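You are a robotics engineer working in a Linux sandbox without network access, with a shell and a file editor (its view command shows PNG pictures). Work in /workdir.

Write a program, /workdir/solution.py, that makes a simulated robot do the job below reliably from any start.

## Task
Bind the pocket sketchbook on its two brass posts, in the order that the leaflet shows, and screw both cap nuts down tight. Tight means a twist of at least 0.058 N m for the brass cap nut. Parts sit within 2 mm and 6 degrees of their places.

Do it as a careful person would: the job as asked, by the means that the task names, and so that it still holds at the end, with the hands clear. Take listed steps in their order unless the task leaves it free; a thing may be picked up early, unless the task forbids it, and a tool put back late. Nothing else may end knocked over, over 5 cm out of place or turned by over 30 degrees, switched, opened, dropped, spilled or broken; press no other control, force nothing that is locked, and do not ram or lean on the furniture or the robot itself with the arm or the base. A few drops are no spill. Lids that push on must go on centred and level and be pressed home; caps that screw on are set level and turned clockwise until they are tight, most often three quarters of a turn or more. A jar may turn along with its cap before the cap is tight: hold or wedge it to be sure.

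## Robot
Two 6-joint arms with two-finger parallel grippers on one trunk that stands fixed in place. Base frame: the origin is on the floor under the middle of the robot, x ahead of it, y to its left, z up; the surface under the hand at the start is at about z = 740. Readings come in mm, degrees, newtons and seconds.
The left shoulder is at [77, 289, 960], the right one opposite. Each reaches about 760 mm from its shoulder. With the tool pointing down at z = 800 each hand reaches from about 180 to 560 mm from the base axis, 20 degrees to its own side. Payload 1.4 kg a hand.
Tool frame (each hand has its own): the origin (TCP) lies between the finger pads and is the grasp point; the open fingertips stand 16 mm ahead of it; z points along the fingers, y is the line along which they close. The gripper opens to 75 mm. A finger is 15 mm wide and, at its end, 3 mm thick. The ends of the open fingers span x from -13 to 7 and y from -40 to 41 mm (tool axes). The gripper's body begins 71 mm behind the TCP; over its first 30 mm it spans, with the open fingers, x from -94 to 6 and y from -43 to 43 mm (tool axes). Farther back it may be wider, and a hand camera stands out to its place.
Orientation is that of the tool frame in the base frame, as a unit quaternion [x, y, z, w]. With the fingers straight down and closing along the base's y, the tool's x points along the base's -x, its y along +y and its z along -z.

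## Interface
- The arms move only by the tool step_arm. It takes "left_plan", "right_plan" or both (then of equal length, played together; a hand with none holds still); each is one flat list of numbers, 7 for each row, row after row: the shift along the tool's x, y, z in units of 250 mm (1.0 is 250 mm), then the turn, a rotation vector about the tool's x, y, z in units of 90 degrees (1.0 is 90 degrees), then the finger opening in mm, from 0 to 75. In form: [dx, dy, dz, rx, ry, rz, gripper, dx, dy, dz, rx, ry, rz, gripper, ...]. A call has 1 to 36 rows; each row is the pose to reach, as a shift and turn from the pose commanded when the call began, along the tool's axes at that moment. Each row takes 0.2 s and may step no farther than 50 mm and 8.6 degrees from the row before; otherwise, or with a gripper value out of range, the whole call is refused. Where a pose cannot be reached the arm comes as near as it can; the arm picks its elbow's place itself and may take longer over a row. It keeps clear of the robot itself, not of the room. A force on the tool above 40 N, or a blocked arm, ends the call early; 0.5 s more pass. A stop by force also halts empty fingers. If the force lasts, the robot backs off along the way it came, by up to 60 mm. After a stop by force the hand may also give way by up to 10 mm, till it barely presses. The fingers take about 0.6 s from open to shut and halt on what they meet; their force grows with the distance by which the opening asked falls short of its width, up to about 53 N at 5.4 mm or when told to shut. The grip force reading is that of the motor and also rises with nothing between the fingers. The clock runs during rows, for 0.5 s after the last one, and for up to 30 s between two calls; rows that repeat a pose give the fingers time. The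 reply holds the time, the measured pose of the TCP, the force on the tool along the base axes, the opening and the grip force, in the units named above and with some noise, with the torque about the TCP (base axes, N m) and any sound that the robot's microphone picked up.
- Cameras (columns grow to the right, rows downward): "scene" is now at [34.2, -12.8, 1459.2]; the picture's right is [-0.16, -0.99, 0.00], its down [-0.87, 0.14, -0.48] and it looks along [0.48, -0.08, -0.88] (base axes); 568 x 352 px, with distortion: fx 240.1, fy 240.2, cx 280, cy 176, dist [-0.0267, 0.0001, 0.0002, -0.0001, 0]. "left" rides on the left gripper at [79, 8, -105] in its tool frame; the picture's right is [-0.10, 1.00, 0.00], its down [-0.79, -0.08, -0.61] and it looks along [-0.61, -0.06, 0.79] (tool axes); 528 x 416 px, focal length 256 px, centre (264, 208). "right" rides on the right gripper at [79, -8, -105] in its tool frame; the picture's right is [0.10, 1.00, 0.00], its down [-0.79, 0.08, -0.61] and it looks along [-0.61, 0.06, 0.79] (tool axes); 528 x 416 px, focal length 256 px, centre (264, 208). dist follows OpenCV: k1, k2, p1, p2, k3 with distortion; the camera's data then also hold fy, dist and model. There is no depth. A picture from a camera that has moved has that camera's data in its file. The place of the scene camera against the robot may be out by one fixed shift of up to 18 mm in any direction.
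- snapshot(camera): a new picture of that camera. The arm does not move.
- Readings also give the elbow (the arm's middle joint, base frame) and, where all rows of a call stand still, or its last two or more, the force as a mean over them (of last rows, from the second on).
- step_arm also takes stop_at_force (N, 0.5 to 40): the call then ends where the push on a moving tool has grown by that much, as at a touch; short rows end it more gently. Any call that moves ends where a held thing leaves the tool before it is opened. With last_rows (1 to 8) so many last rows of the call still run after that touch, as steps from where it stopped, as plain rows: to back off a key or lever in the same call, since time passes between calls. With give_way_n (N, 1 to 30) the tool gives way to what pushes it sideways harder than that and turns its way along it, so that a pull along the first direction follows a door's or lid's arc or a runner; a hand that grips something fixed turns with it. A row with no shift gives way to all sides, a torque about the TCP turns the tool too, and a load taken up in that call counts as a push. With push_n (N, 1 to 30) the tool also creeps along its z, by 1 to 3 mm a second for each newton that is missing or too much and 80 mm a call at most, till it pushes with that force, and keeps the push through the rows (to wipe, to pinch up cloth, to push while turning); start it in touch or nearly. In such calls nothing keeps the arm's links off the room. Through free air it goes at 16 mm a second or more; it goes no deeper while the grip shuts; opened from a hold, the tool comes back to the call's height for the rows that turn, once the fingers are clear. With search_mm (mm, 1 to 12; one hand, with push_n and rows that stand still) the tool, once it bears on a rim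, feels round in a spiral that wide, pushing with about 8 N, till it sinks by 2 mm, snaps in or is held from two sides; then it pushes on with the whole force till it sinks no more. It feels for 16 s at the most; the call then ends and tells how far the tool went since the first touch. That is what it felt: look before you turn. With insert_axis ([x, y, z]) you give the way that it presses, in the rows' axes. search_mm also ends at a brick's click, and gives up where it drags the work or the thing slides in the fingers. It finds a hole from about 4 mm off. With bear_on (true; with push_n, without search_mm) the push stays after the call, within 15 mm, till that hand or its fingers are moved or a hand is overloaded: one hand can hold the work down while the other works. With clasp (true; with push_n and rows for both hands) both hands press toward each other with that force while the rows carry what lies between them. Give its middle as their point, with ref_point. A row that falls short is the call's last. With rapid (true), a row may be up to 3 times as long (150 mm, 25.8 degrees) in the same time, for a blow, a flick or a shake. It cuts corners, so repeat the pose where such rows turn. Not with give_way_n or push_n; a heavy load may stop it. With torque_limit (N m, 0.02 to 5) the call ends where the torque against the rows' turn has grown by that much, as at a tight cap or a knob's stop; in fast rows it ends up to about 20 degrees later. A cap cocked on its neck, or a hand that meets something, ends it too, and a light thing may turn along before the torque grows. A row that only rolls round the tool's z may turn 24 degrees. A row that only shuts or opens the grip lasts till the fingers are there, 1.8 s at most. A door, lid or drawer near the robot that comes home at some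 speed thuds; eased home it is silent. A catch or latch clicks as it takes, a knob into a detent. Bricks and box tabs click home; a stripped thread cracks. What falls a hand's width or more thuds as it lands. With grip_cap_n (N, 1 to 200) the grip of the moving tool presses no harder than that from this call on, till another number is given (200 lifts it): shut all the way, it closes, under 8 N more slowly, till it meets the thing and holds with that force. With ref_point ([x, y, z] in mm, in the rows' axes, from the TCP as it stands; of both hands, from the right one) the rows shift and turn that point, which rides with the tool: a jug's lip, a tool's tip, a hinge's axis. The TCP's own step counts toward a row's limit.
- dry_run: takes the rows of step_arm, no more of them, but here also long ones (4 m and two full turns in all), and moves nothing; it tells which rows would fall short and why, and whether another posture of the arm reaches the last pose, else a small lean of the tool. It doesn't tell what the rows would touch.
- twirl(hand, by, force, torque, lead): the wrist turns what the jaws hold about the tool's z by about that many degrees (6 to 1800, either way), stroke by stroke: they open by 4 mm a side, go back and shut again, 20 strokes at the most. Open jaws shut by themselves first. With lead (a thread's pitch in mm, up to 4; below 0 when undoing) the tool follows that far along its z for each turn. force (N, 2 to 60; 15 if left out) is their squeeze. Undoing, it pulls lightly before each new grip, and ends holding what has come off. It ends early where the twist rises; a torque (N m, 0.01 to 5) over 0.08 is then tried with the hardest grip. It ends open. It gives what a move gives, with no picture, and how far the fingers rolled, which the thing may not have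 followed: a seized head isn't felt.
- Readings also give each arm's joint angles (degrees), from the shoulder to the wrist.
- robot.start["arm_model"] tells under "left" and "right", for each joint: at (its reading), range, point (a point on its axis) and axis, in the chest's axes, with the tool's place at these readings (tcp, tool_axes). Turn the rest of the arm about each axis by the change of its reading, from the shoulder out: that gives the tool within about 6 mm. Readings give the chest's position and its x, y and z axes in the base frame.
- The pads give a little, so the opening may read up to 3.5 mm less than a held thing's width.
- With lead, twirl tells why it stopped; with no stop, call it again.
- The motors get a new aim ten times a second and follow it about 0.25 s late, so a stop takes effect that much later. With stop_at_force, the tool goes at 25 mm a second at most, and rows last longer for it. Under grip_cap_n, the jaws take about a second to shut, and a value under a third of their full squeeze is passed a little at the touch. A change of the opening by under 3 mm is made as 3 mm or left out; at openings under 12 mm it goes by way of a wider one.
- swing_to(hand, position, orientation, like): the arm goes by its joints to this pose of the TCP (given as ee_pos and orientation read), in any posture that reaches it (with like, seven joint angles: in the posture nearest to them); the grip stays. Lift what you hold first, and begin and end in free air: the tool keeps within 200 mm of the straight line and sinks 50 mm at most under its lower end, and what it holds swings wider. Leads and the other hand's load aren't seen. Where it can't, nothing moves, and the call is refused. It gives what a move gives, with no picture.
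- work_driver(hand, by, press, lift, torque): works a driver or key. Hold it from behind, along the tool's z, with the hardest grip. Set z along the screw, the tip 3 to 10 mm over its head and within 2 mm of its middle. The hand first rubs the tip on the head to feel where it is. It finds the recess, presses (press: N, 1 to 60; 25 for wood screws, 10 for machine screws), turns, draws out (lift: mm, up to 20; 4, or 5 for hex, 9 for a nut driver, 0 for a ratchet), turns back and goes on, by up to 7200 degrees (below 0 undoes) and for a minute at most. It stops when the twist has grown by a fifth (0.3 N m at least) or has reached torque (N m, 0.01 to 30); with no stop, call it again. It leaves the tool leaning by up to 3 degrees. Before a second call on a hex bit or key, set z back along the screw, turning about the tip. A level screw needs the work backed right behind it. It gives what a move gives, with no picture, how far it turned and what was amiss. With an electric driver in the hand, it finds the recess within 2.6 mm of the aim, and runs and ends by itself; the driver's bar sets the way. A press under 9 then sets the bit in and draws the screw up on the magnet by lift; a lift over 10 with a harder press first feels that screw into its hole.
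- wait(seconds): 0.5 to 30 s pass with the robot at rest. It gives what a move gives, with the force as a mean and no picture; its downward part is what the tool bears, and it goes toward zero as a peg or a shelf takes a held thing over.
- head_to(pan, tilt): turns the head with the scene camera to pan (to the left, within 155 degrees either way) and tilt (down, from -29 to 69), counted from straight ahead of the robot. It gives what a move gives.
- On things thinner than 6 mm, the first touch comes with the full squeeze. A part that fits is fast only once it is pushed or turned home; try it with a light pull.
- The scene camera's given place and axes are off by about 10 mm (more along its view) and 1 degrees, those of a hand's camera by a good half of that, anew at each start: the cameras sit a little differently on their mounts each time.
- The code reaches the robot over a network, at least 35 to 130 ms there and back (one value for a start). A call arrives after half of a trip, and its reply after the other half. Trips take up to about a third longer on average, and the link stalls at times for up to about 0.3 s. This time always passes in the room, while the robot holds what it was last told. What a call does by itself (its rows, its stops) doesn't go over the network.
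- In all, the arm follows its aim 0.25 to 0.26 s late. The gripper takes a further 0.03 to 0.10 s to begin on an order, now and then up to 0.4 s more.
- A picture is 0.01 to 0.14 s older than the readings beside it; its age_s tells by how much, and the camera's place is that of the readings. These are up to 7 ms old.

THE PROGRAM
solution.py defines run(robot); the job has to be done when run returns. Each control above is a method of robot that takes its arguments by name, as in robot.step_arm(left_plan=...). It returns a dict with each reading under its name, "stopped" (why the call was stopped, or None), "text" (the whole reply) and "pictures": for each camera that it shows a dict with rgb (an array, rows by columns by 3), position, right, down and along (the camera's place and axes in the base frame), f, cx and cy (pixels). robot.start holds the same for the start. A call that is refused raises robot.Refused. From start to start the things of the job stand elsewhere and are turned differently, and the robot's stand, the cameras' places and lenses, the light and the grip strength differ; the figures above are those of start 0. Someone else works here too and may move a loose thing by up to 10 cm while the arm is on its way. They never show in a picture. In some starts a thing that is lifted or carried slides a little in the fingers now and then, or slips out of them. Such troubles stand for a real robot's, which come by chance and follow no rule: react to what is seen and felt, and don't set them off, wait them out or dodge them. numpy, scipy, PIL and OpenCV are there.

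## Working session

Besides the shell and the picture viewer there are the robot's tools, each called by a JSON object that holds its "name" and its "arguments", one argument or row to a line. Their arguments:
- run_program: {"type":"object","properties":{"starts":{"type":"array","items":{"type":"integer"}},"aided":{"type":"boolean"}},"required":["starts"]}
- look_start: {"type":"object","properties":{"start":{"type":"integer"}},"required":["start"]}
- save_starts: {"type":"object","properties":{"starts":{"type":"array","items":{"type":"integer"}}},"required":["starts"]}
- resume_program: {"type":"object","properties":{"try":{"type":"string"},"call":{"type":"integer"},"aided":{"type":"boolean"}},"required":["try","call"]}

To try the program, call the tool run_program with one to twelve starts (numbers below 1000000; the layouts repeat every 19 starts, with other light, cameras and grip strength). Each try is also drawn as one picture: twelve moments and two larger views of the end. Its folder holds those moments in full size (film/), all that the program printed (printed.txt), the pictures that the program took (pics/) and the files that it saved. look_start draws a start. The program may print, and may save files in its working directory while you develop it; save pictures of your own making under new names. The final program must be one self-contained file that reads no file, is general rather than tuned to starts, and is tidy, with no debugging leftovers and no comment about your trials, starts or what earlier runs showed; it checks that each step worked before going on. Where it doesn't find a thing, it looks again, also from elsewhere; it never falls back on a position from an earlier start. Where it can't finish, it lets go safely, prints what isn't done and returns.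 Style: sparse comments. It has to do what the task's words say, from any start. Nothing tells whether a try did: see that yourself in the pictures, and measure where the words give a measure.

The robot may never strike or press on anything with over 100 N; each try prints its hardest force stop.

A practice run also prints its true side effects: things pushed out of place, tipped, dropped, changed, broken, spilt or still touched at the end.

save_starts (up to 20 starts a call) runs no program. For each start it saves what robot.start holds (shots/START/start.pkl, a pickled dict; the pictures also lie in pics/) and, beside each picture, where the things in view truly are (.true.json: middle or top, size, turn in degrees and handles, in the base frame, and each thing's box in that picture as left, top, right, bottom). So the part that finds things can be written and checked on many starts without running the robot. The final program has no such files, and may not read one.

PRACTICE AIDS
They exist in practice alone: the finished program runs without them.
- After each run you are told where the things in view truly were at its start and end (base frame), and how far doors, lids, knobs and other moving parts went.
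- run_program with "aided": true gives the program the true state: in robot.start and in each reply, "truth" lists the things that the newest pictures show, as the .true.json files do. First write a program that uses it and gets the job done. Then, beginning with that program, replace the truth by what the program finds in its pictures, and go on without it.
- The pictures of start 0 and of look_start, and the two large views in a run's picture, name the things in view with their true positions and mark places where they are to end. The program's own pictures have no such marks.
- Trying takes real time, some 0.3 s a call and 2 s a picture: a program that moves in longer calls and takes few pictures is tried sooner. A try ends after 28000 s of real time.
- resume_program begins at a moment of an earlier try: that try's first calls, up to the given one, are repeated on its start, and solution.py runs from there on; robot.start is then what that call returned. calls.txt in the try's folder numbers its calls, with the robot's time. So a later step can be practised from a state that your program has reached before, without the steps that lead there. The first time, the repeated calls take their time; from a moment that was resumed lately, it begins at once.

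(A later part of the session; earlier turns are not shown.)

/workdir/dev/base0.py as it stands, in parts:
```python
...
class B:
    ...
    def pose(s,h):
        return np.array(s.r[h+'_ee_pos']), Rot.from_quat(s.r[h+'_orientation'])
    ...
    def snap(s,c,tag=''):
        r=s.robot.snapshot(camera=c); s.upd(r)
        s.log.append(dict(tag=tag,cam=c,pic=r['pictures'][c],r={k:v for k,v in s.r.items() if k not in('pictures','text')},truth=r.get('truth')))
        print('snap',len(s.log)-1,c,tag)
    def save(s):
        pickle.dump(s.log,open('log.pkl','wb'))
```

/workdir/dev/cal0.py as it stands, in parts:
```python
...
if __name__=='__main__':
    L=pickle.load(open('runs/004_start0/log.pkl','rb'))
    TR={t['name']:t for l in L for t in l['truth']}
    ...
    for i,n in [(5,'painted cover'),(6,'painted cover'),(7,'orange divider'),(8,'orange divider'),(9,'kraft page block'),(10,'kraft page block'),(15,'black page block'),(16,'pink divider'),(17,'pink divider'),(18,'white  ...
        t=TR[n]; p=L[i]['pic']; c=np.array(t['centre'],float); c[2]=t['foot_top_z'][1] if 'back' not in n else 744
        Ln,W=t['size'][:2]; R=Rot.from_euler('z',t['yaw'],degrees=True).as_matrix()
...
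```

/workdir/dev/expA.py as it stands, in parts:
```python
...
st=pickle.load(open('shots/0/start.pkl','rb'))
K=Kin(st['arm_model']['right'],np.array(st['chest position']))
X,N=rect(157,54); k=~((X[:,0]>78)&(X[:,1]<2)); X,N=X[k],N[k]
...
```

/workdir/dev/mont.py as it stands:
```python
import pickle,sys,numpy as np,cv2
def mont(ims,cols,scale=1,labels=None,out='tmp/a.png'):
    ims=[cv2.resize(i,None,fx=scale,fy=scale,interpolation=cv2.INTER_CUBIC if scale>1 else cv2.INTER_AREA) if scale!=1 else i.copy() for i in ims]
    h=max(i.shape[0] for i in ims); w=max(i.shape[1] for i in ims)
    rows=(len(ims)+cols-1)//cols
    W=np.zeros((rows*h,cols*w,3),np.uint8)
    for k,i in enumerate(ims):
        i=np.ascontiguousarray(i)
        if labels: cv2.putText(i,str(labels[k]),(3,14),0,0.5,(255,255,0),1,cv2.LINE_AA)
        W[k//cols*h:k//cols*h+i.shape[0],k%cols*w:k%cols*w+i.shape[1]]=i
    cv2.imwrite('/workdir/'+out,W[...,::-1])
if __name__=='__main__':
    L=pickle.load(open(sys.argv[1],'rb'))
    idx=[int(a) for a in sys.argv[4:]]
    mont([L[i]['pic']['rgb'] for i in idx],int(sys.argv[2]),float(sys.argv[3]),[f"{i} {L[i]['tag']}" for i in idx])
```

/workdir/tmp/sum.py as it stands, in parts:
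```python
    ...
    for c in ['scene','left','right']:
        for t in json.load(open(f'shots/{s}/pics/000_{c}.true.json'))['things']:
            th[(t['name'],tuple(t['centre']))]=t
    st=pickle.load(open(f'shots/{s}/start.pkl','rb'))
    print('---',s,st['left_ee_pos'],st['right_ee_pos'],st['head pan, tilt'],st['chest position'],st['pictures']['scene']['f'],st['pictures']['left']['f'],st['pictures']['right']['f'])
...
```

View /workdir/tmp/a.png

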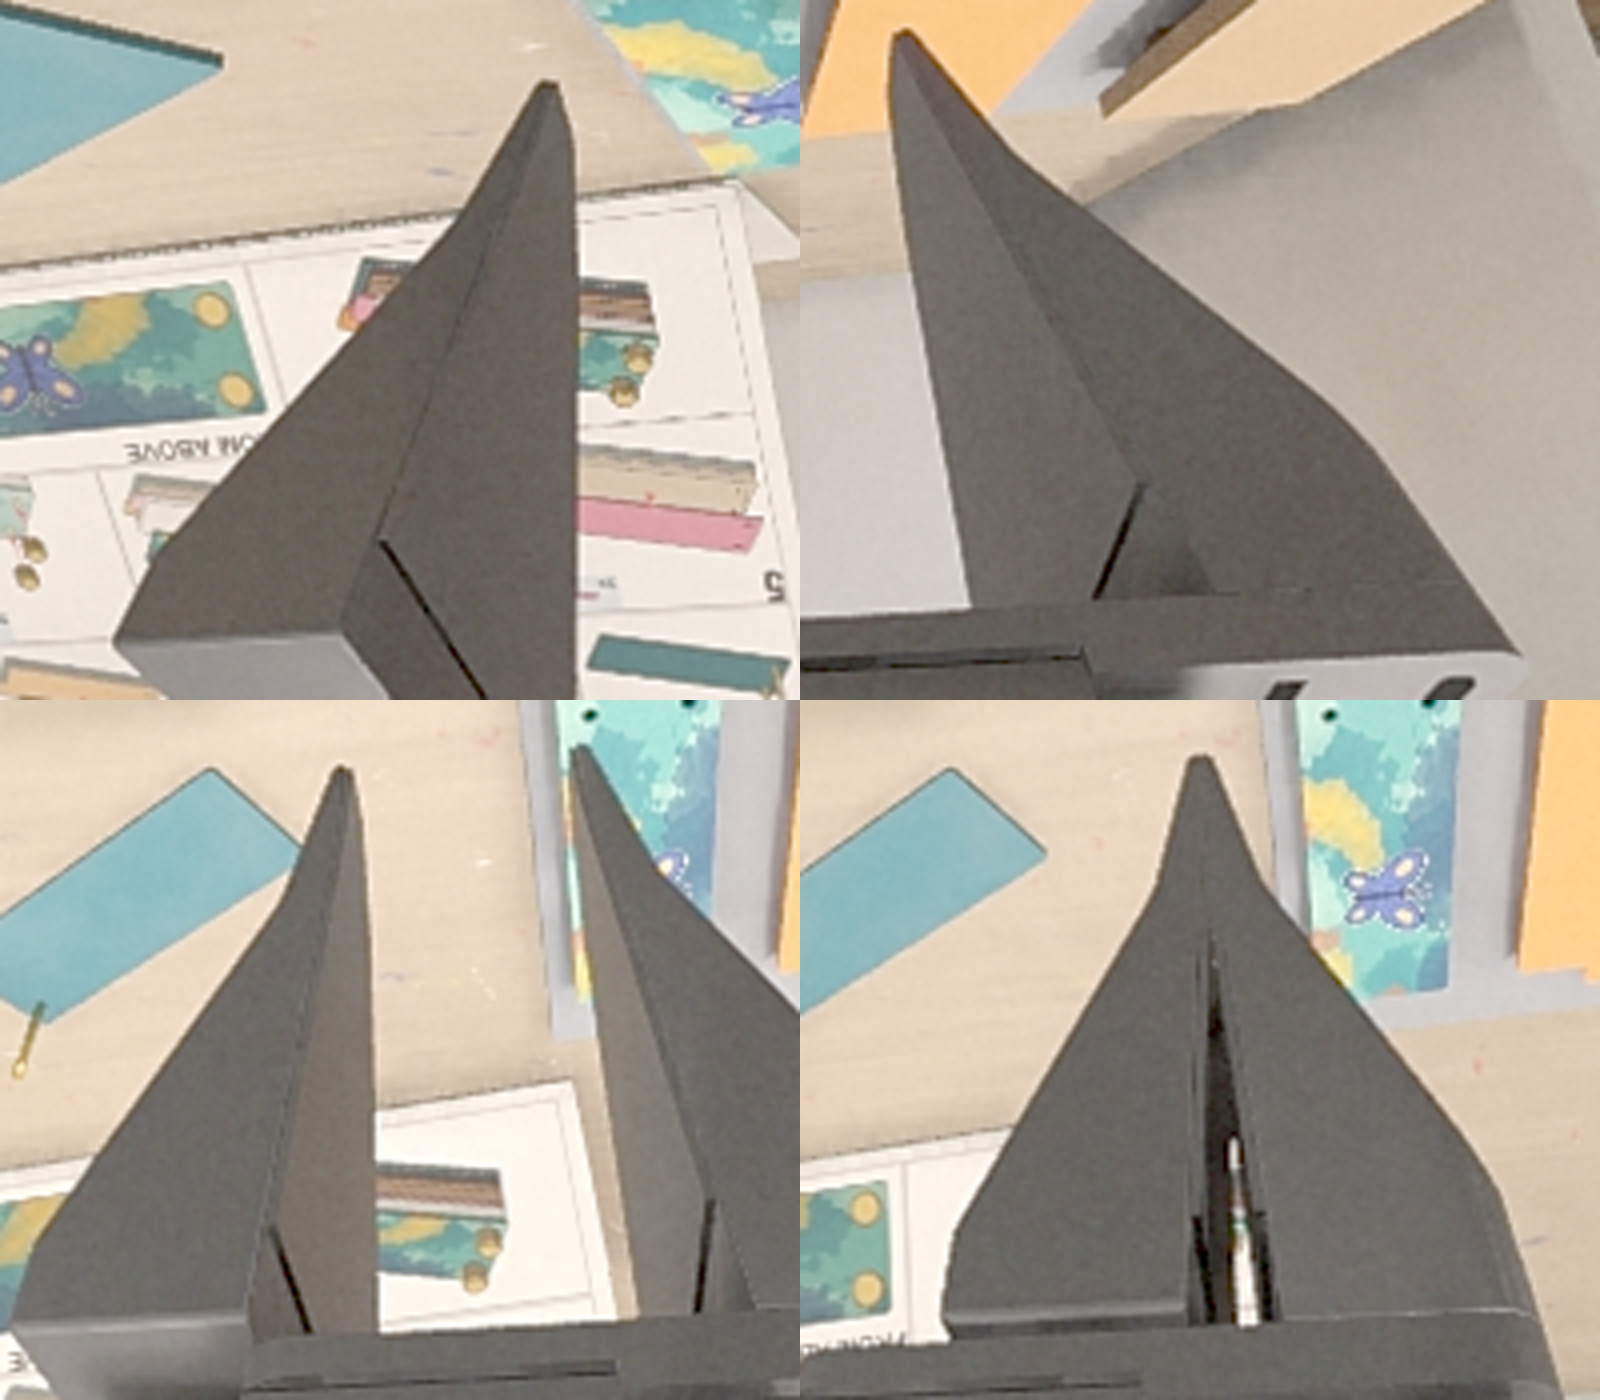

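```bash
cd /workdir; cat > dev/p1_core.py <<'E'
"""Bind the pocket sketchbook: stack six parts on the two posts and screw both cap nuts down."""
import cv2
import numpy as np
from scipy.spatial.transform import Rotation

UP = np.array([0., 0., 1.])


# ---------------------------------------------------------------- geometry (mm, degrees)

def frame(R=np.eye(3), t=(0, 0, 0)):
    M = np.eye(4)
    M[:3, :3], M[:3, 3] = R, t
    return M


def rot(v):
    return cv2.Rodrigues(np.radians(np.asarray(v, float)))[0]


def rotvec(R):
    return Rotation.from_matrix(R[:3, :3]).as_rotvec(degrees=True)


def shift(x=0, y=0, z=0):
    return frame(t=(x, y, z))


def turn(x=0, y=0, z=0):
    return frame(rot((x, y, z)))


def flat(x, y, z, yaw=0):
    return frame(rot((0, 0, yaw)), (x, y, z))


def inv(M):
    return frame(M[:3, :3].T, -M[:3, :3].T @ M[:3, 3])


def apply(M, X):
    return np.asarray(X, float) @ M[:3, :3].T + M[:3, 3]


def norm(v):
    return np.linalg.norm(v, axis=-1)


def unit(v):
    return v / np.maximum(norm(v), 1e-9)[..., None]


def wrap(a):
    return (a + 180) % 360 - 180


def yaw_of(M):
    return np.degrees(np.arctan2(M[1, 0], M[0, 0]))


def tilt_of(M):
    return np.degrees(np.arccos(np.clip(M[2, 2], -1, 1)))


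def levelled(M, z=None):
    return flat(M[0, 3], M[1, 3], M[2, 3] if z is None else z, yaw_of(M))


def twist(M):
    return np.r_[M[:3, 3], rotvec(M)]


def untwist(d):
    return frame(rot(d[3:]), d[:3])


def ramp(x, low, high):
    return np.clip((x - low) / (high - low), 0, 1)


# ---------------------------------------------------------------- edge models and their fit to a picture
# A model has a row for each edge sample: point, tangent, direction away from the plain side.

def line(a, b, out, step):
    a, b = np.asarray(a, float), np.asarray(b, float)
    n = max(1, int(round(norm(b - a) / step)))
    X = a + (np.arange(n)[:, None] + .5) / n * (b - a)
    return np.c_[X, np.tile(unit(b - a), (n, 1)), np.tile(out, (n, 1))]


def arc(centre, radius, angles, sense=1):
    a = np.radians(angles)
    radial = np.c_[np.cos(a), np.sin(a), 0 * a]
    return np.c_[centre + radius * radial, np.cross(UP, radial), sense * radial]


class View:
    """A picture, the pose of its camera, and the pixels that the hand hides."""

    def __init__(self, pic, pose=None):
        self.f, self.centre = pic['f'], np.array([pic['cx'], pic['cy']]) - .5
        rgb = np.ascontiguousarray(pic['rgb'][..., :3], np.uint8)
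        if pic.get('dist') is not None:
            K = np.array([[self.f, 0, self.centre[0]], [0, pic.get('fy', self.f), self.centre[1]], [0, 0, 1]])
            square = K.copy()
            square[1, 1] = self.f
            rgb = cv2.undistort(rgb, K, np.array(pic['dist'], float), None, square)
        self.rgb = rgb.astype(np.float32)
        self.log = np.log(self.rgb + 30)
        axes = Rotation.from_matrix(np.array([pic['right'], pic['down'], pic['along']]).T).as_matrix()
        self.given = frame(axes, pic['position'])
        self.pose = self.given if pose is None else pose
        self.hidden = np.zeros(rgb.shape[:2], np.uint8)

    def pixels(self, X):
        return X[..., :2] / np.maximum(X[..., 2:], 1) * self.f + self.centre

    def project(self, X):
        return self.pixels(apply(inv(self.pose), X))

    def ray(self, uv):
        d = (np.asarray(uv, float) - self.centre) / self.f
        return np.concatenate([d, np.ones_like(d[..., :1])], -1) @ self.pose[:3, :3].T

    def on_level(self, uv, z):
        d = self.ray(uv)
        return self.pose[:3, 3] + d * (z - self.pose[2, 3]) / np.minimum(d[..., 2:], -1e-3)

    def sample(self, image, uv, how=cv2.INTER_LINEAR):
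        shape = uv.shape[:-1]
        uv = uv.reshape(shape[0], -1, 2).astype(np.float32)
        out = cv2.remap(image, uv, None, how, borderMode=cv2.BORDER_REPLICATE)
        return out.reshape(shape + image.shape[2:])

    def sees(self, uv, hidden=None):
        h, w = self.hidden.shape
        inside = (uv[..., 0] > 2) & (uv[..., 1] > 2) & (uv[..., 0] < w - 3) & (uv[..., 1] < h - 3)
        return inside & (self.sample(self.hidden if hidden is None else hidden, uv, cv2.INTER_NEAREST) == 0)

    def cover(self, mask, X, margin):
        """Mark the convex hull of camera-frame points in a mask."""
        hull = cv2.convexHull(np.clip(self.pixels(X), -3000, 3000).round().astype(np.int32))
        cv2.fillConvexPoly(mask, hull, 1)
        cv2.polylines(mask, [hull], True, 1, 2 * margin + 1)
        return mask

    def trace(self, M, model):
        """Pixels and outward normals of a model at the camera-frame pose M."""
        X = apply(M, model[:, :3])
        uv = self.pixels(X)
        along = self.pixels(X + .1 * model[:, 3:6] @ M[:3, :3].T) - uv
        out = self.pixels(X + .1 * model[:, 6:9] @ M[:3, :3].T) - uv
        n = unit(along[:, ::-1] * [1, -1])
        return uv, n * np.where((n * out).sum(1) < 0, -1, 1)[:, None]

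    def edges(self, uv, n, reach, plain):
        """Offsets of the edges along each normal, weighted by strength and by an even surface behind them."""
        s = np.arange(-reach - plain - 1, reach + 1.6, .5)
        P = uv[:, None] + s[:, None] * n[:, None]
        side = (n[:, ::-1] * [1, -1])[:, None]
        profile = sum(self.sample(self.log, P + k * side, cv2.INTER_CUBIC) for k in (-1, 0, 1)) / 3
        g = norm(profile[:, 2:] - profile[:, :-2])
        m = int(2 * plain) + 1
        low, mid, high = g[:, m - 1:-2], g[:, m:-1], g[:, m + 1:]
        behind = np.max([g[:, m - k:-1 - k] for k in range(4, m)], 0)
        weight = ramp(mid, .03, .13) * mid ** 2 / (mid ** 2 + 3 * behind ** 2 + 1e-9)
        weight *= (mid >= low) & (mid > high)
        offset = s[m + 1:-2] + .25 * (low - high) / np.minimum(low - 2 * mid + high, -1e-6)
        best = np.argsort(-weight, 1)[:, :4]
        return np.take_along_axis(offset, best, 1), np.take_along_axis(weight, best, 1)

    def fit(self, M, model, reach, sigma, prior=None, hidden=None, plain=5):
        """Refine a camera-frame pose; sigma is the prior's spread along and about the model's axes.
        Returns the pose and, per sample, 1 (on an edge), 0 (not on one) or nan (out of sight)."""
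        prior = M if prior is None else prior
        info = np.diag(1 / np.array(sigma, float) ** 2)
        found = np.full(len(model), np.nan)
        for span, widths in ((reach, np.geomspace(reach / 1.5, .9, 7)), (2.5, (.9, .6, .45, .4, .4))):
            rows = model(M) if callable(model) else model
            uv, n = self.trace(M, rows)
            seen = self.sees(uv, hidden)
            found = np.full(len(rows), np.nan)
            if seen.sum() < 4:
                return M, found
            uv, n, X = uv[seen], n[seen], rows[seen, :3]
            offset, weight = self.edges(uv, n, span, plain)
            for width in widths:
                Xc = apply(M, X)
                r = offset - ((self.pixels(Xc) - uv) * n).sum(1)[:, None]
                w = weight * np.exp(-.5 * (r / width) ** 2)
                w /= w.sum(1, keepdims=True) + .1
                pull = np.c_[n, -(n * Xc[:, :2]).sum(1) / Xc[:, 2]] * self.f / Xc[:, 2:] @ M[:3, :3]
                J = np.c_[pull, np.radians(np.cross(X, pull))] / (1.5 * width)
                H = J.T @ (J * w.sum(1)[:, None]) + info
                b = J.T @ (w * r).sum(1) / (1.5 * width) + info @ twist(inv(M) @ prior)
                M = M @ untwist(np.linalg.solve(H, b))
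            found[seen] = ((weight > .08) & (abs(r) < .7)).any(1)
        return M, found

    def align(self, poses, model, radius, hidden=None, darker=False):
        """Of these poses, each moved about in the picture, the one that lies best on edges."""
        image = cv2.GaussianBlur(self.log, (0, 0), 1.5)
        gx, gy = cv2.Sobel(image, -1, 1, 0, scale=1 / 8), cv2.Sobel(image, -1, 0, 1, scale=1 / 8)
        steps = np.arange(-radius, radius + .1, 2.)
        moves = np.stack(np.meshgrid(steps, steps), -1).reshape(-1, 2)
        best = (-1, poses[0])
        for M in poses:
            uv, n = self.trace(M, model)
            P = uv + moves[:, None]
            g = self.sample(gx, P) * n[:, :1] + self.sample(gy, P) * n[:, 1:]
            g = g.sum(2) / 1.7 if darker else norm(g)
            seen = self.sees(P, hidden)
            score = (np.clip(g, -.1, .12) * seen).sum(1) / (seen.sum(1) + .2 * len(uv))
            k = score.argmax()
            if score[k] > best[0]:
                depth = apply(M, model[:, :3])[:, 2].mean()
                best = score[k], shift(*moves[k] * depth / self.f) @ M
        return best[1]


def share(found):
    seen = np.isfinite(found)
    return found[seen].mean() if seen.any() else 0.
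E
sed -i 's/        found = np.full(len(model), np.nan)\n//' dev/p1_core.py
python3 - <<'E'
s=open('/workdir/dev/p1_core.py').read()
s=s.replace("        found = np.full(len(model), np.nan)\n","")
open('/workdir/dev/p1_core.py','w').write(s)
E
cat > dev/finger.py <<'E'
from p1_core import *
import pickle
from mont import mont
from scipy.optimize import least_squares
np.set_printoptions(suppress=True,linewidth=200,precision=2)
def nominal(h):
    s=1 if h=='left' else -1
    R=np.array([[-.0975*s,.995,0],[-.787,-.077*s,-.612],[-.609,-.06*s,.791]]).T
    return frame(Rotation.from_matrix(R).as_matrix(),[79.5,7.8*s,-104.7])
L=pickle.load(open('runs/004_start0/log.pkl','rb'))
v=View(L[13]['pic'],nominal('left'))
# triangulate by symmetry
def tri(a,b,dy0=None):
    def f(x): return np.r_[v.project(np.array([x[0],-37.5-x[1],x[2]]))-a,v.project(np.array([x[0],37.5+x[1],x[2]]))-b,]
    r=least_squares(lambda x:np.r_[f(x),(x[1]-dy0)*5],[0,0,0]); return r.x
V=np.array([tri((208.3,200),(344.5,188),0),tri((205,200),(348,187.5),1.8),tri((178.7,241),(376.3,221.3),7),tri((110,318.7),(458.7,286.3),20),tri((213.3,213.7),(342,202.5),0),tri((213.7,330),(361.3,325),0)])
print(V)
SEG=[(0,1,(1,0,1),.6),(1,2,(0,1,0),2),(2,3,(0,1,0),3),(0,4,(0,-1,0),1.5),(4,5,(0,-1,0),4)]
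NS=[3,10,12,4,16]
def model(V,op):
    rows=[]
    for s in(-1,1):
        W=(V+[0,op/2,0])*[1,s,1]
        for (a,b,o,st),n in zip(SEG,NS):
            rows.append(line(W[a],W[b],np.array(o)*[1,s,1],norm(W[b]-W[a])/n))
    return np.vstack(rows)
pics=[]
for s in range(19):
    st=pickle.load(open(f'shots/{s}/start.pkl','rb'))
    for h in('left','right'): pics.append((len(pics),h,View(st['pictures'][h]),75.1))
for i in (1,2,13,12): pics.append((0,'left',View(L[i]['pic']),L[i]['r']['left_opening']))
for i in (27,28): pics.append((1,'right',View(L[i]['pic']),L[i]['r']['right_opening']))
Ms={}
for k,h,vw,op in pics[:38]:
    M0=inv(nominal(h)); md=model(V,op)
    M=vw.align([shift(z=z)@M0 for z in(-9,-6,-3,0,3,6,9)],md,24,darker=True)
    Ms[k],f=vw.fit(M,md,5,(6,6,6,1,1,1),prior=M0)
for it in range(5):
    obs=[]
    for k,h,vw,op in pics:
        md=model(V,op); uv,n=vw.trace(Ms[k],md); o,w=vw.edges(uv,n,3,4)
        j=(w*np.exp(-.5*(o/1.5)**2)).argmax(1); i=np.arange(len(j)); o,w=o[i,j],w[i,j]
        obs.append((uv+o[:,None]*n,n,(w>.2)&(abs(o)<2.5)))
    def unpack(x): return x[:18].reshape(6,3),x[18:].reshape(38,6)
    def res(x):
        V,D=unpack(x); out=[]; mds={}
        for (k,h,vw,op),(t,n,ok) in zip(pics,obs):
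            if op not in mds: mds[op]=model(V,op)
            M=inv(nominal(h)@untwist(D[k]))
            out.append(((vw.pixels(apply(M,mds[op][:,:3]))-t)*n).sum(1)*ok/.4)
        out.append((D/[3,3,4,.4,.4,.4]).ravel())
        out.append([V[0,1]*10,V[4,1]*10,(V[0,2]-V[1,2])*3,(V[0,0]-V[1,0])*3,(V[4,2]-V[0,2])*1]); out.append(((V-V0)*.1).ravel())
        return np.concatenate(out)
    V0=V.copy()
    x0=np.r_[V.ravel(),np.ravel([twist(inv(nominal(pics[k][1]))@inv(Ms[k])) for k in range(38)])]
    r=least_squares(res,x0,loss='soft_l1',max_nfev=8)
    V,D=unpack(r.x)
    for k in range(38): Ms[k]=inv(nominal(pics[k][1])@untwist(D[k]))
    print(it,r.cost,np.median(abs(r.fun[:3000])))
print(V.round(2).tolist()); print(D.mean(0),D.std(0)); print(D[:8])
ims=[]
for k,h,vw,op in pics[:4]+pics[38:40]:
    im=cv2.resize(vw.rgb[170:350,90:490].astype(np.uint8),None,fx=2,fy=2,interpolation=cv2.INTER_CUBIC)
    for u in vw.trace(Ms[k],model(V,op))[0]: cv2.circle(im,tuple(((u-[90,170]+.5)*2-.5).round().astype(int)),1,(255,0,0),-1)
    ims.append(im)
mont(ims,2)
E
time python3 dev/finger.py
```

```text
[[ -3.59   0.33  14.83]
 [ -3.03   2.12  14.27]
 [ -0.76   7.35 -18.93]
 [  2.6   20.47 -57.06]
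 [-15.22   0.3   16.64]
 [-53.81   0.4  -36.89]]
0 1157.4408637609786 0.36324370307690707
1 942.0234161624082 0.2686436596034322
2 941.5356676465153 0.2565397043847476
3 912.6179798660655 0.23806193040479873
4 872.7571824150939 0.21378525500967244
[[5.66, 0.08, 15.52], [6.39, 2.63, 15.74], [6.62, 7.42, -11.79], [6.76, 15.34, -31.05], [-7.03, -0.04, 13.82], [-72.31, 3.09, -63.4]]
[-0.3  -0.5  -0.61 -0.1   0.11  0.09] [3.79 4.27 5.99 0.66 0.76 0.35]
[[ -6.17  -7.56  -3.01  -0.02  -0.26   0.51]
 [ -7.16  -2.06  -2.46   0.3    0.63   0.23]
 [  5.37  -2.5   -2.68  -0.06   0.09   0.17]
 [  2.5    2.4    1.84  -0.38  -0.5   -0.55]
 [ -2.51  -5.92   1.4    0.27  -0.29  -0.2 ]
 [ -5.63   4.46   0.55  -0.14   0.05  -0.09]
 [ -0.1    4.48 -12.51  -1.72  -0.6    0.67]
 [  7.6    0.72  -6.48  -0.21  -0.13  -0.07]]
real	0m58.397s
user	1m6.588s
sys	0m0.697s
```

View /workdir/tmp/a.png

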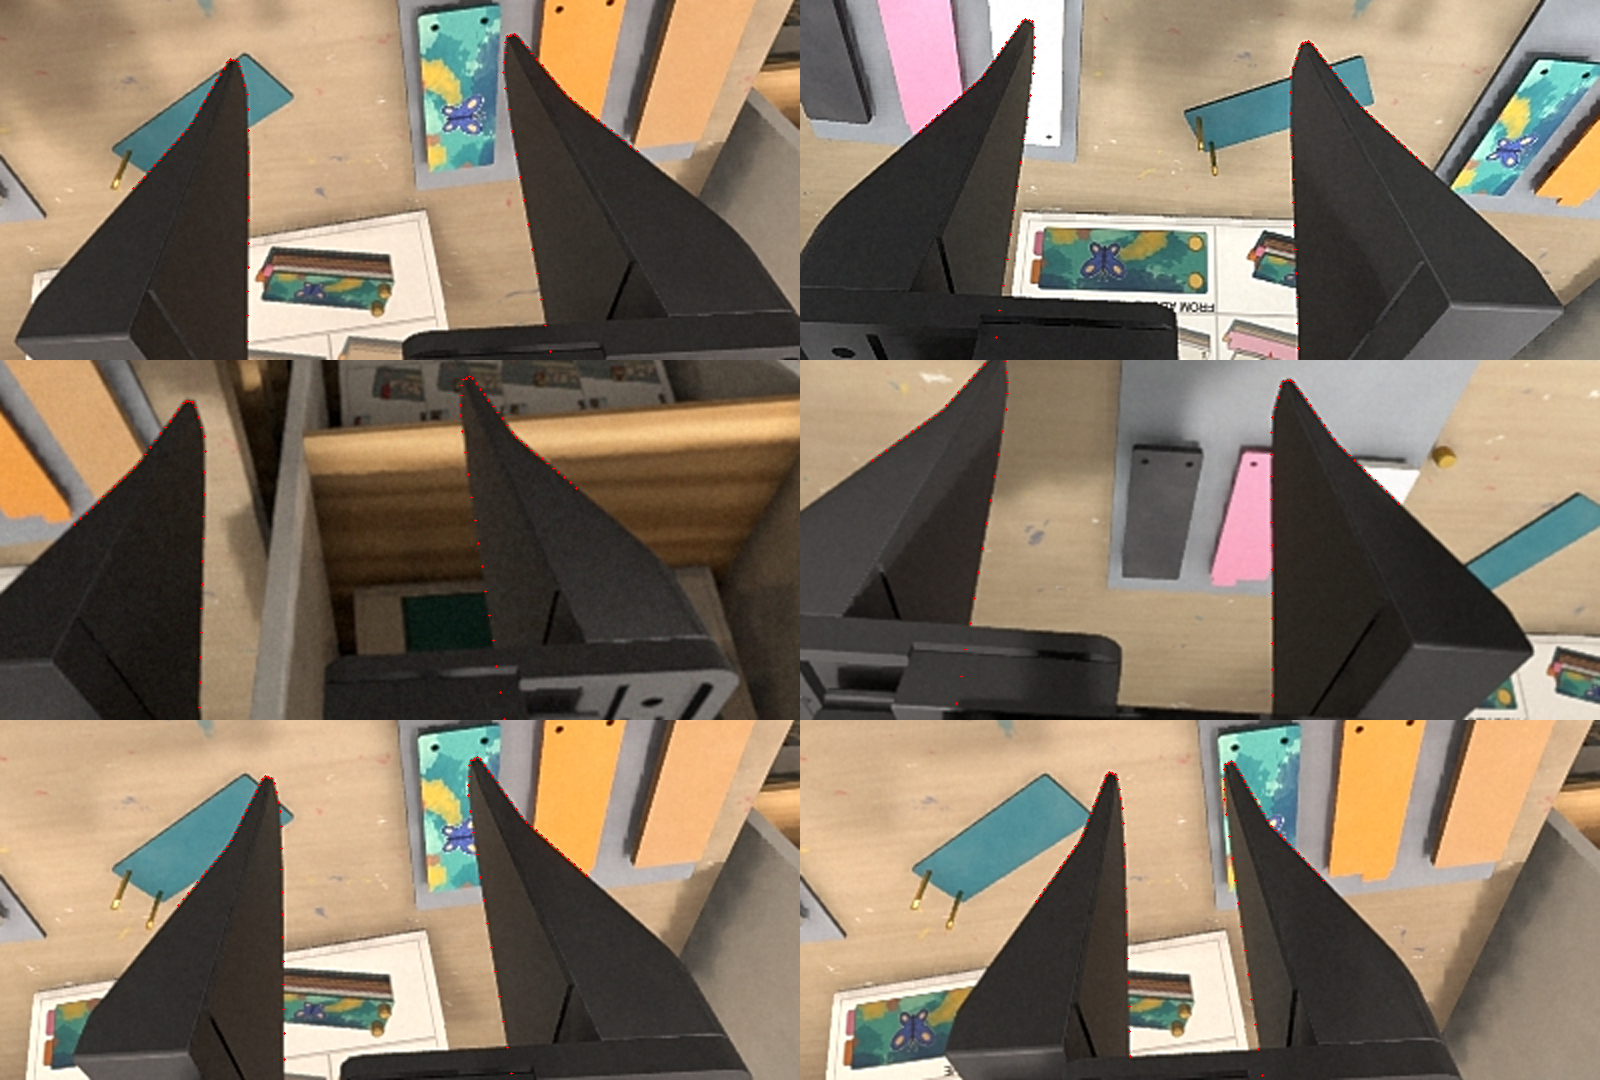

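```bash
cd /workdir; python3 - <<'E'
s=open('dev/finger.py').read()
s=s.replace("print(V)\n","V=np.array([[6,0,16],[6.5,2.4,16],[6.6,7.4,-11.8],[6.8,21,-45],[-7,0,16],[-50,2,-36]],float)\n",1)
s=s.replace("(V[0,2]-V[1,2])*3,(V[0,0]-V[1,0])*3,(V[4,2]-V[0,2])*1]","(V[0,2]-16)*30,(V[1,2]-16)*10,(V[0,0]-V[1,0])*3,(V[4,2]-16)*3,(V[3,2]+45)*10,(V[5,2]+36)*10]")
s=s.replace("D/[3,3,4,.4,.4,.4]","D/[4,4,5,.4,.4,.4]").replace("max_nfev=8","max_nfev=14").replace("range(5):","range(4):")
s+='''
np.save('tmp/V.npy',V)
for k,h,vw,op in pics[:38]:
    M0=inv(nominal(h)); md=model(V,op)
    M=vw.align([shift(z=z)@M0 for z in range(-15,16,3)],md,30,darker=True)
    M,f=vw.fit(M,md,5,(6,6,6,.5,.5,.5),prior=M0)
    print(k,round(share(f),2),twist(M0@np.eye(4)@inv(M0)@inv(Ms[k])@M),end=' | ' if k%2==0 else '\\n')
'''
open('dev/finger.py','w').write(s)
E
time python3 dev/finger.py
```

```text
0 633.5355042749613 0.26888115874741764
1 621.4831298906086 0.25104044229726963
2 624.9972370979447 0.24882137814009386
3 626.1250020405478 0.25127092668588163
[[5.64, 0.11, 16.0], [6.48, 2.61, 16.03], [6.68, 7.45, -11.52], [6.97, 21.22, -45.0], [-6.78, -0.08, 14.12], [-49.6, 2.03, -36.0]]
[-0.15 -0.59  0.38  0.01  0.02  0.07] [3.59 4.16 6.14 0.24 0.36 0.33]
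[[-6.19 -8.01 -2.78 -0.1  -0.25  0.53]
 [-7.1  -2.35 -2.28  0.28  0.61  0.22]
 [ 4.91 -2.61 -2.61 -0.02  0.27  0.1 ]
 [ 2.52  2.2   2.13 -0.34 -0.51 -0.57]
 [-2.4  -6.56  1.78  0.12 -0.33 -0.17]
 [-5.74  4.45  0.81 -0.02  0.09 -0.1 ]
 [-7.56  5.49  9.5  -0.03  0.08  0.  ]
 [ 7.69  0.36 -6.3  -0.26 -0.17 -0.07]]
0 1.0 [-0.05  0.07  0.12  0.07  0.03  0.18] | 1 0.92 [-0.03 -0.13 -0.13 -0.22  0.17 -0.27]
2 0.96 [ 0.   -0.05  0.04 -0.01  0.   -0.06] | 3 0.99 [-0.    0.01 -0.    0.03 -0.01  0.03]
4 0.98 [ 0.02  0.02 -0.02  0.03  0.03  0.04] | 5 0.98 [ 0.02  0.02 -0.08  0.03 -0.03  0.05]
6 0.99 [ 0.01 -0.01 -0.1  -0.   -0.   -0.01] | 7 0.96 [ 0.03  0.   -0.07 -0.   -0.    0.  ]
8 0.99 [ 0.02 -0.01 -0.04 -0.    0.02 -0.02] | 9 0.99 [ 0.02 -0.01 -0.04  0.01  0.   -0.02]
10 0.99 [ 0.01  0.   -0.   -0.01  0.02 -0.  ] | 11 0.98 [ 0.01  0.02 -0.    0.03  0.    0.04]
12 0.99 [ 0.03  0.01 -0.05  0.    0.   -0.02] | 13 1.0 [ 0.01  0.   -0.05 -0.03 -0.02 -0.02]
14 1.0 [-0.01 -0.02  0.02 -0.03 -0.   -0.04] | 15 0.99 [ 0.03  0.   -0.    0.02  0.03  0.01]
16 1.0 [-0.01 -0.01  0.01 -0.01 -0.   -0.02] | 17 1.0 [ 0.01  0.03 -0.    0.03 -0.    0.04]
18 0.94 [ 0.08 -0.15 -0.26 -0.48  0.42 -0.29] | 19 0.98 [-0.    0.02 -0.03  0.05 -0.04  0.05]
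20 0.96 [ 0.03 -0.04 -0.12 -0.06 -0.03 -0.1 ] | 21 1.0 [-0.01  0.02 -0.01  0.02 -0.01  0.04]
22 0.98 [ 0.01 -0.   -0.01  0.   -0.   -0.  ] | 23 1.0 [ 0.04 -0.01 -0.06 -0.01  0.06 -0.01]
24 0.99 [ 0.02 -0.   -0.01 -0.01  0.02 -0.01] | 25 0.98 [ 0.01  0.01 -0.02  0.04  0.    0.03]
26 0.94 [ 0.05 -0.12 -0.09 -0.23 -0.01 -0.29] | 27 0.99 [ 0.01  0.   -0.   -0.01  0.01 -0.01]
28 0.98 [ 0.02  0.01 -0.05 -0.01  0.   -0.  ] | 29 1.0 [ 0.03  0.03 -0.03  0.03  0.02  0.06]
30 0.98 [ 0.01 -0.01 -0.02 -0.02  0.01 -0.02] | 31 0.94 [ 0.02 -0.02 -0.02 -0.01 -0.01 -0.01]
32 0.97 [0.01 0.01 0.   0.01 0.02 0.01] | 33 1.0 [ 0.01  0.01 -0.02  0.01  0.01  0.01]
34 0.91 [-0.01  0.12 -0.16  0.05 -0.06  0.18] | 35 0.96 [-0.    0.02 -0.01  0.03 -0.01  0.04]
36 0.98 [0.02 0.04 0.01 0.02 0.05 0.06] | 37 0.97 [-0.01 -0.02  0.03 -0.03 -0.01 -0.04]
real	0m30.792s
user	0m34.102s
sys	0m0.543s
```

```bash
cd /workdir
cat > dev/col.py <<'E'
from p1_core import *
import pickle,json,collections
np.set_printoptions(suppress=True,linewidth=200,precision=2)
S=collections.defaultdict(list)
for s in range(19):
    st=pickle.load(open(f'shots/{s}/start.pkl','rb'))
    for c in ('scene','left','right'):
        v=View(st['pictures'][c])
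        for t in json.load(open(f'shots/{s}/pics/000_{c}.true.json'))['things']:
            if 'box' not in t or 'leaf' in t['name']: continue
            n=t['name']; M=flat(*t['centre'][:2],t['foot_top_z'][1] if 'back' not in n else 744,t['yaw'])
            if 'nut' in n:
                b=t['box']; px=v.rgb[b[1]:b[3]+1,b[0]:b[2]+1].reshape(-1,3)
                if len(px)<9: continue
                y=(px[:,1]-px[:,2])/(px[:,1]+20); px=px[y>=np.percentile(y,80)]
            else:
                X=np.array([[x,0,0] for x in np.linspace(-45,45,12)])
                if 'board' in n: X=np.array([[x,-100,-9] for x in np.linspace(-60,60,12)])
                uv=v.project(apply(M,X))
                b=t['box']; cen=v.project(np.array(t['centre']))
                if 'board' not in n and norm(cen-[(b[0]+b[2])/2,(b[1]+b[3])/2])>14: continue
                if not v.sees(uv).all(): continue
                px=v.sample(v.rgb,uv)
            m=np.median(px,0)
            if 'black' not in n and m.max()<70: continue
            S[n.replace('pages','').replace('cover board',' board')].append(m)
            if 'back' in n:
                px=v.sample(v.rgb,v.project(apply(M,np.array([[x,y,0] for x in np.linspace(-45,45,6) for y in(-55,55)])))); m=np.median(px,0)
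                if m.max()>70: S['table'].append(m)
for n,a in S.items():
    a=np.array(a,np.float32); h=cv2.cvtColor(a[None]/255,cv2.COLOR_RGB2HSV)[0]
    print(n,len(a),'H',np.percentile(h[:,0],[3,15,50,85,97]).round(),'S',np.percentile(h[:,1],[3,15,50,85,97]),'V',np.percentile(h[:,2],[3,15,50,85,97]))
E
python3 dev/col.py
```

```text
sketchbook back 34 H [ 37. 176. 187. 189. 190.] S [0.18 0.41 0.46 0.49 0.5 ] V [0.41 0.43 0.54 0.63 0.69]
table 34 H [ 30.  32.  35.  40. 108.] S [0.1  0.22 0.28 0.32 0.34] V [0.55 0.65 0.74 0.86 0.9 ]
black page block 33 H [  2.  12. 135. 343. 353.] S [0.02 0.03 0.05 0.1  0.15] V [0.19 0.28 0.32 0.37 0.39]
kraft page block 26 H [ 29.  30.  31.  34. 109.] S [0.25 0.42 0.45 0.48 0.49] V [0.46 0.73 0.82 0.93 0.95]
pink divider 27 H [216. 332. 343. 346. 352.] S [0.06 0.2  0.3  0.37 0.4 ] V [0.28 0.78 0.96 1.   1.  ]
painted cover 29 H [ 29. 124. 186. 204. 214.] S [0.15 0.23 0.34 0.4  0.42] V [0.29 0.47 0.6  0.74 0.88]
brass cap nut 74 H [35. 37. 41. 46. 53.] S [0.37 0.47 0.6  0.71 0.75] V [0.42 0.49 0.6  0.77 0.98]
 board 75 H [ 16.  35. 204. 321. 346.] S [0.01 0.02 0.03 0.06 0.09] V [0.41 0.51 0.64 0.75 0.82]
white page block 30 H [ 22.  29.  60. 209. 344.] S [0.   0.01 0.05 0.1  0.18] V [0.32 0.75 0.94 1.   1.  ]
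orange divider 22 H [ 26.  29.  32.  36. 156.] S [0.17 0.55 0.66 0.71 0.73] V [0.34 0.77 0.94 1.   1.  ]
```

```bash
cd /workdir; cat > dev/p2_plates.py <<'E'
from p1_core import *  # dev
# ---------------------------------------------------------------- the flat parts
# A plate's frame: origin on its top face between the holes, x along it away from them, z up.

TABLE, BOARD, RIBS = 740., 746., 755.
POST_TOP, POST_Y, POST_R, HOLE_R, HOLE_IN = 785., 17., 2.5, 3., 11.


class Plate:
    def __init__(self, name, size, tint, tab=None):
        self.name, (self.length, self.width, self.thick), self.tab = name, size, tab
        self.tint = np.array(tint, np.float32)
        self.end = self.length - HOLE_IN
        self.mid = self.length / 2 - HOLE_IN
        w, r = self.width / 2, 3.
        rows = [line((-HOLE_IN, r - w, 0), (-HOLE_IN, w - r, 0), (-1, 0, 0), 1.5)]
        for s in (-1, 1):
            rows.append(line((r - HOLE_IN, s * w, 0), (12, s * w, 0), (0, s, 0), 1))
            rows.append(line((12, s * w, 0), (self.end - r, s * w, 0), (0, s, 0), 3))
            rows.append(arc((r - HOLE_IN, s * (w - r), 0), r, s * np.array([110, 135, 160])))
        far = line((self.end, r - w, 0), (self.end, w - r, 0), (1, 0, 0), 2)
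        if tab:
            far[:, 0] += HOLE_IN * (far[:, 1] * tab > 2)
            far = far[abs(far[:, 1] * tab - 2) > 2]
        self.outline = np.vstack(rows + [far])
        self.holes = np.vstack([arc((0, s * POST_Y, 0), HOLE_R, np.arange(0, 360, 24), -1) for s in (-1, 1)])
        self.model = self.outline if name == 'back' else np.vstack([self.outline, self.holes])
        self.box = np.array([(x, y, z) for x in (-HOLE_IN, self.end + HOLE_IN * bool(tab))
                             for y in (-w, w) for z in (0, -self.thick)])
        self.face = np.array([(x, y, 0) for x in np.linspace(8, self.end - 8, 16) for y in np.linspace(-19, 19, 6)])

    def reversed(self, M):
        return M @ flat(2 * self.mid, 0, 0, 180)


BACK = Plate('back', (160, 56, 4), (-5, 3, 2))
BLACK = Plate('black page block', (157, 54, 8), (-1.5, -1.5, -1.5))
ORANGE = Plate('orange divider', (157, 54, 3), (3, 0, -3), tab=1)
KRAFT = Plate('kraft page block', (157, 54, 8), (6, 0, -6))
PINK = Plate('pink divider', (157, 54, 3), (5, -9, 4), tab=-1)
WHITE = Plate('white page block', (157, 54, 8), (1, 1.5, 2.5))
COVER = Plate('painted cover', (160, 56, 4), (-5, 5, 0))
ORDER = (BLACK, ORANGE, KRAFT, PINK, WHITE, COVER)


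def hsv(rgb):
    out = cv2.cvtColor(np.asarray(rgb, np.float32).reshape(-1, 1, 3) / 255, cv2.COLOR_RGB2HSV)
    return np.moveaxis(out.reshape(np.shape(rgb)), -1, 0)


def looks_like(plate, view, M):
    """0 to 1: how well the colours at this camera-frame pose suit the plate."""
    uv = view.pixels(apply(M, plate.face))
    rgb = view.sample(view.rgb, uv)[view.sees(uv)]
    if len(rgb) < 20:
        return 0.
    h, s, v = hsv(rgb)

    def hue(centre, width):
        return ramp(abs(wrap(h - centre)), width + 8, width)

    if plate in (BACK, COVER):
        green = np.mean(hue(175, 60) * ramp(s, .1, .2))
        spread = np.percentile(abs(wrap(h - np.median(h))), 70)
        return ramp(green, .25, .55) * (ramp(spread, 12, 6) if plate is BACK else ramp(spread, 6, 12))
    if plate is BLACK:
        return np.mean(ramp(s * v, .12, .06) * ramp(v, .6, .45))
    if plate is WHITE:
        return np.mean(ramp(s, .3, .2) * ramp(v, .25, .4))
    if plate is PINK:
        return np.mean(hue(335, 30) * ramp(s, .04, .1))
    warm = np.mean(hue(34, 16) * ramp(s, .15, .25))
    strong = np.median(s + .3 * np.maximum(v - .9, 0))
    return warm * (ramp(strong, .45, .65) if plate is ORANGE else ramp(strong, .72, .5) * ramp(strong, .25, .38))


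def rectangles(view, tint, size, centre, radius, step, count=6, yaws=range(0, 180, 4)):
    """Level rectangles that stand out from their surroundings in this tint: (score, pose of the middle)."""
    image = np.dstack([cv2.GaussianBlur(view.log @ tint, (0, 0), .7), 1 - view.hidden.astype(np.float32)])
    K = np.array([[view.f, 0, view.centre[0]], [0, view.f, view.centre[1]], [0, 0, 1]])
    a, b = (int(round(v / 2 / step)) for v in size)
    r = int(radius / step)
    n = r + a + 8
    d = max(2, int(round(4.5 / step)))

    def part(image, x, y):
        return image[n - r + y:n + r + 1 + y, n - r + x:n + r + 1 + x]

    found = []
    for yaw in yaws:
        grid = flat(*centre, yaw) @ shift(-n * step, -n * step)
        H = K @ (inv(view.pose) @ grid)[:3, [0, 1, 3]] * [step, step, 1]
        top = cv2.warpPerspective(image, H, (2 * n + 1,) * 2, flags=cv2.INTER_LINEAR | cv2.WARP_INVERSE_MAP)
        top[..., 1] = top[..., 1] > .99
        top[..., 0] *= top[..., 1]
        along, across = cv2.blur(top, (a - 2, 2)), cv2.blur(top, (2, 2 * b - 4))
        sides = [(along, x, s * (b - d), x, s * (b + d)) for x in (-a // 2, a // 2) for s in (-1, 1)]
        sides += [(across, s * (a - d - 1), 0, s * (a + d + 1), 0) for s in (-1, 1)]
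        total, weight, worst = 0, 0, 1
        for strip, x0, y0, x1, y1 in sides:
            inner, outer = part(strip, x0, y0), part(strip, x1, y1)
            seen = np.minimum(inner[..., 1], outer[..., 1]) > .3
            step_up = np.tanh(inner[..., 0] / (inner[..., 1] + 1e-6) - outer[..., 0] / (outer[..., 1] + 1e-6))
            total, weight = total + step_up * seen, weight + seen
            worst = np.minimum(worst, np.where(seen, step_up, .5))
        score = cv2.GaussianBlur((.6 * total / (weight + .5) + .4 * worst).astype(np.float32) * (weight > 3), (0, 0), 1.2)
        for _ in range(count):
            _, best, _, (x, y) = cv2.minMaxLoc(score)
            found.append((best, flat(*centre, yaw) @ shift((x - r) * step, (y - r) * step)))
            cv2.circle(score, (x, y), b, -1, -1)
    kept = []
    for score, M in sorted(found, key=lambda item: -item[0]):
        if score > .1 and all(norm(M[:2, 3] - other[:2, 3]) > size[1] / 2 for _, other in kept):
            kept.append((score, M))
    return kept[:count]


def candidates(view, plate, centre, radius, step):
    """Likely level poses of a plate, best first; which end has the holes is left open."""
    out = []
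    for score, M in rectangles(view, plate.tint, (plate.length, plate.width), centre, radius, step):
        M = M @ shift(-plate.mid)
        out.append((score * looks_like(plate, view, inv(view.pose) @ M), M))
    return sorted((c for c in out if c[0] > .1), key=lambda c: -c[0])
E
cat > dev/t_coarse.py <<'E'
from p2_plates import *
import pickle,json,time
np.set_printoptions(suppress=True,linewidth=200,precision=2)
t0=time.time()
for s in (1,6,7,8,11,13,16,17,18,5,14,15):
    st=pickle.load(open(f'shots/{s}/start.pkl','rb'))
    v=View(st['pictures']['scene'])
    th={t['name'].replace('sketchbook ',''):t for c in('scene','left','right') for t in json.load(open(f'shots/{s}/pics/000_{c}.true.json'))['things']}
    o=[]
    for p in (BACK,)+ORDER:
        t=th[p.name]
        c=candidates(v,p,(450,0 if p is BACK else np.sign(t['centre'][1])*280,744 if p is BACK else 755+p.thick),260,3)
        if c:
            e=apply(c[0][1],[p.mid+5.5*0,0,0])[:2]-t['centre'][:2]
            o.append(f"{p.name[:5]} {c[0][0]:.2f}/{c[1][0] if len(c)>1 else 0:.2f} {e.round().astype(int)} {wrap(2*(yaw_of(c[0][1])-t['yaw']))/2:.0f}")
        else: o.append(p.name[:5]+' none')
    print(s,' | '.join(o))
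print(time.time()-t0)
E
python3 dev/t_coarse.py
```

```text
1 back 0.89/0.00 [ 0 -3] 2 | black 0.69/0.60 [-265  -66] -88 | orang 0.75/0.28 [-9  0] -1 | kraft 0.80/0.40 [-8 -3] -1 | pink  0.70/0.30 [ 3 -2] 0 | white 0.80/0.37 [8 0] 0 | paint 0.65/0.32 [-8  4] 3
6 back 0.88/0.35 [-16  10] -2 | black 0.74/0.25 [-24  19] 0 | orang 0.46/0.14 [-16   6] 0 | kraft 0.71/0.60 [-11   2] 0 | pink  0.68/0.24 [-23  15] 0 | white 0.79/0.24 [-15  11] 0 | paint 0.63/0.35 [-14  10] 0
7 back 0.85/0.35 [-16 -25] 0 | black 0.80/0.39 [-17  -2] 0 | orang 0.79/0.27 [-15 -41] 1 | kraft 0.73/0.35 [-15 -51] 1 | pink  0.82/0.29 [-16  -9] 0 | white 0.79/0.42 [-11 -13] 0 | paint 0.37/0.00 [-13 -47] -11
8 back 0.88/0.32 [-15  22] 0 | black 0.81/0.22 [-24  31] 0 | orang 0.77/0.34 [-14  28] 2 | kraft 0.72/0.38 [-15  24] 2 | pink  0.73/0.27 [-23  24] 0 | white 0.84/0.16 [-15  23] 0 | paint 0.30/0.00 [  29 -143] 26
11 back 0.86/0.35 [-7 -3] 1 | black 0.61/0.57 [-368   52] -44 | orang 0.88/0.31 [ -9 -10] 0 | kraft 0.81/0.31 [ -5 -17] 0 | pink  0.55/0.25 [-20   8] -4 | white 0.87/0.45 [-7  8] 0 | paint 0.61/0.22 [-5 -5] 4
13 back 0.88/0.36 [-7 -3] 0 | black 0.53/0.50 [-421   28] -32 | orang 0.89/0.35 [-16 -13] 0 | kraft 0.81/0.29 [-16 -17] 0 | pink  0.42/0.28 [-27 -11] -16 | white 0.86/0.50 [-6 -4] 0 | paint 0.62/0.34 [-15  -9] 0
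16 back 0.85/0.33 [-32  -5] 1 | black 0.79/0.23 [-33   8] 0 | orang 0.11/0.00 [-346   -5] 34 | kraft 0.42/0.35 [-339  -90] 34 | pink  0.72/0.30 [-32   4] 0 | white 0.82/0.23 [-24   0] 0 | paint 0.18/0.00 [ -86 -173] -46
17 back 0.82/0.00 [-8 26] 0 | black 0.78/0.59 [-5 56] 0 | orang 0.90/0.29 [-10  17] 2 | kraft 0.83/0.30 [-11   9] 2 | pink  0.57/0.27 [-6 42] -8 | white 0.72/0.58 [ 1 39] 0 | paint 0.61/0.39 [-6 23] 2
18 back 0.75/0.00 [ 6 -4] -5 | black 0.48/0.47 [205 417] -76 | orang 0.83/0.33 [2 3] 1 | kraft 0.74/0.18 [-6  2] 1 | pink  0.56/0.26 [14 -5] 0 | white 0.72/0.47 [19 -6] 0 | paint 0.59/0.31 [ 7 20] 13
5 back 0.88/0.52 [-7  5] -3 | black 0.75/0.56 [-18  16] 0 | orang 0.78/0.41 [-5  7] 2 | kraft 0.76/0.33 [-2  7] 2 | pink  0.61/0.40 [-14   5] -4 | white 0.29/0.26 [282 106] 68 | paint 0.27/0.00 [-23  -3] -6
14 back 0.86/0.46 [-8 -7] 2 | black 0.77/0.56 [-5  4] 0 | orang 0.88/0.30 [-10 -13] 1 | kraft 0.38/0.27 [ 17 -63] -67 | pink  0.82/0.30 [-7  0] 0 | white 0.23/0.21 [-46 -66] 60 | paint 0.38/0.28 [ -7 -13] 5
15 back 0.88/0.39 [ 2 -5] -2 | black 0.73/0.62 [-9 11] 0 | orang 0.14/0.00 [17 59] -3 | kraft 0.78/0.30 [  6 -29] -3 | pink  none | white 0.42/0.39 [-109    6] -8 | paint 0.25/0.16 [   2 -182] 65
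11.829160451889038
```

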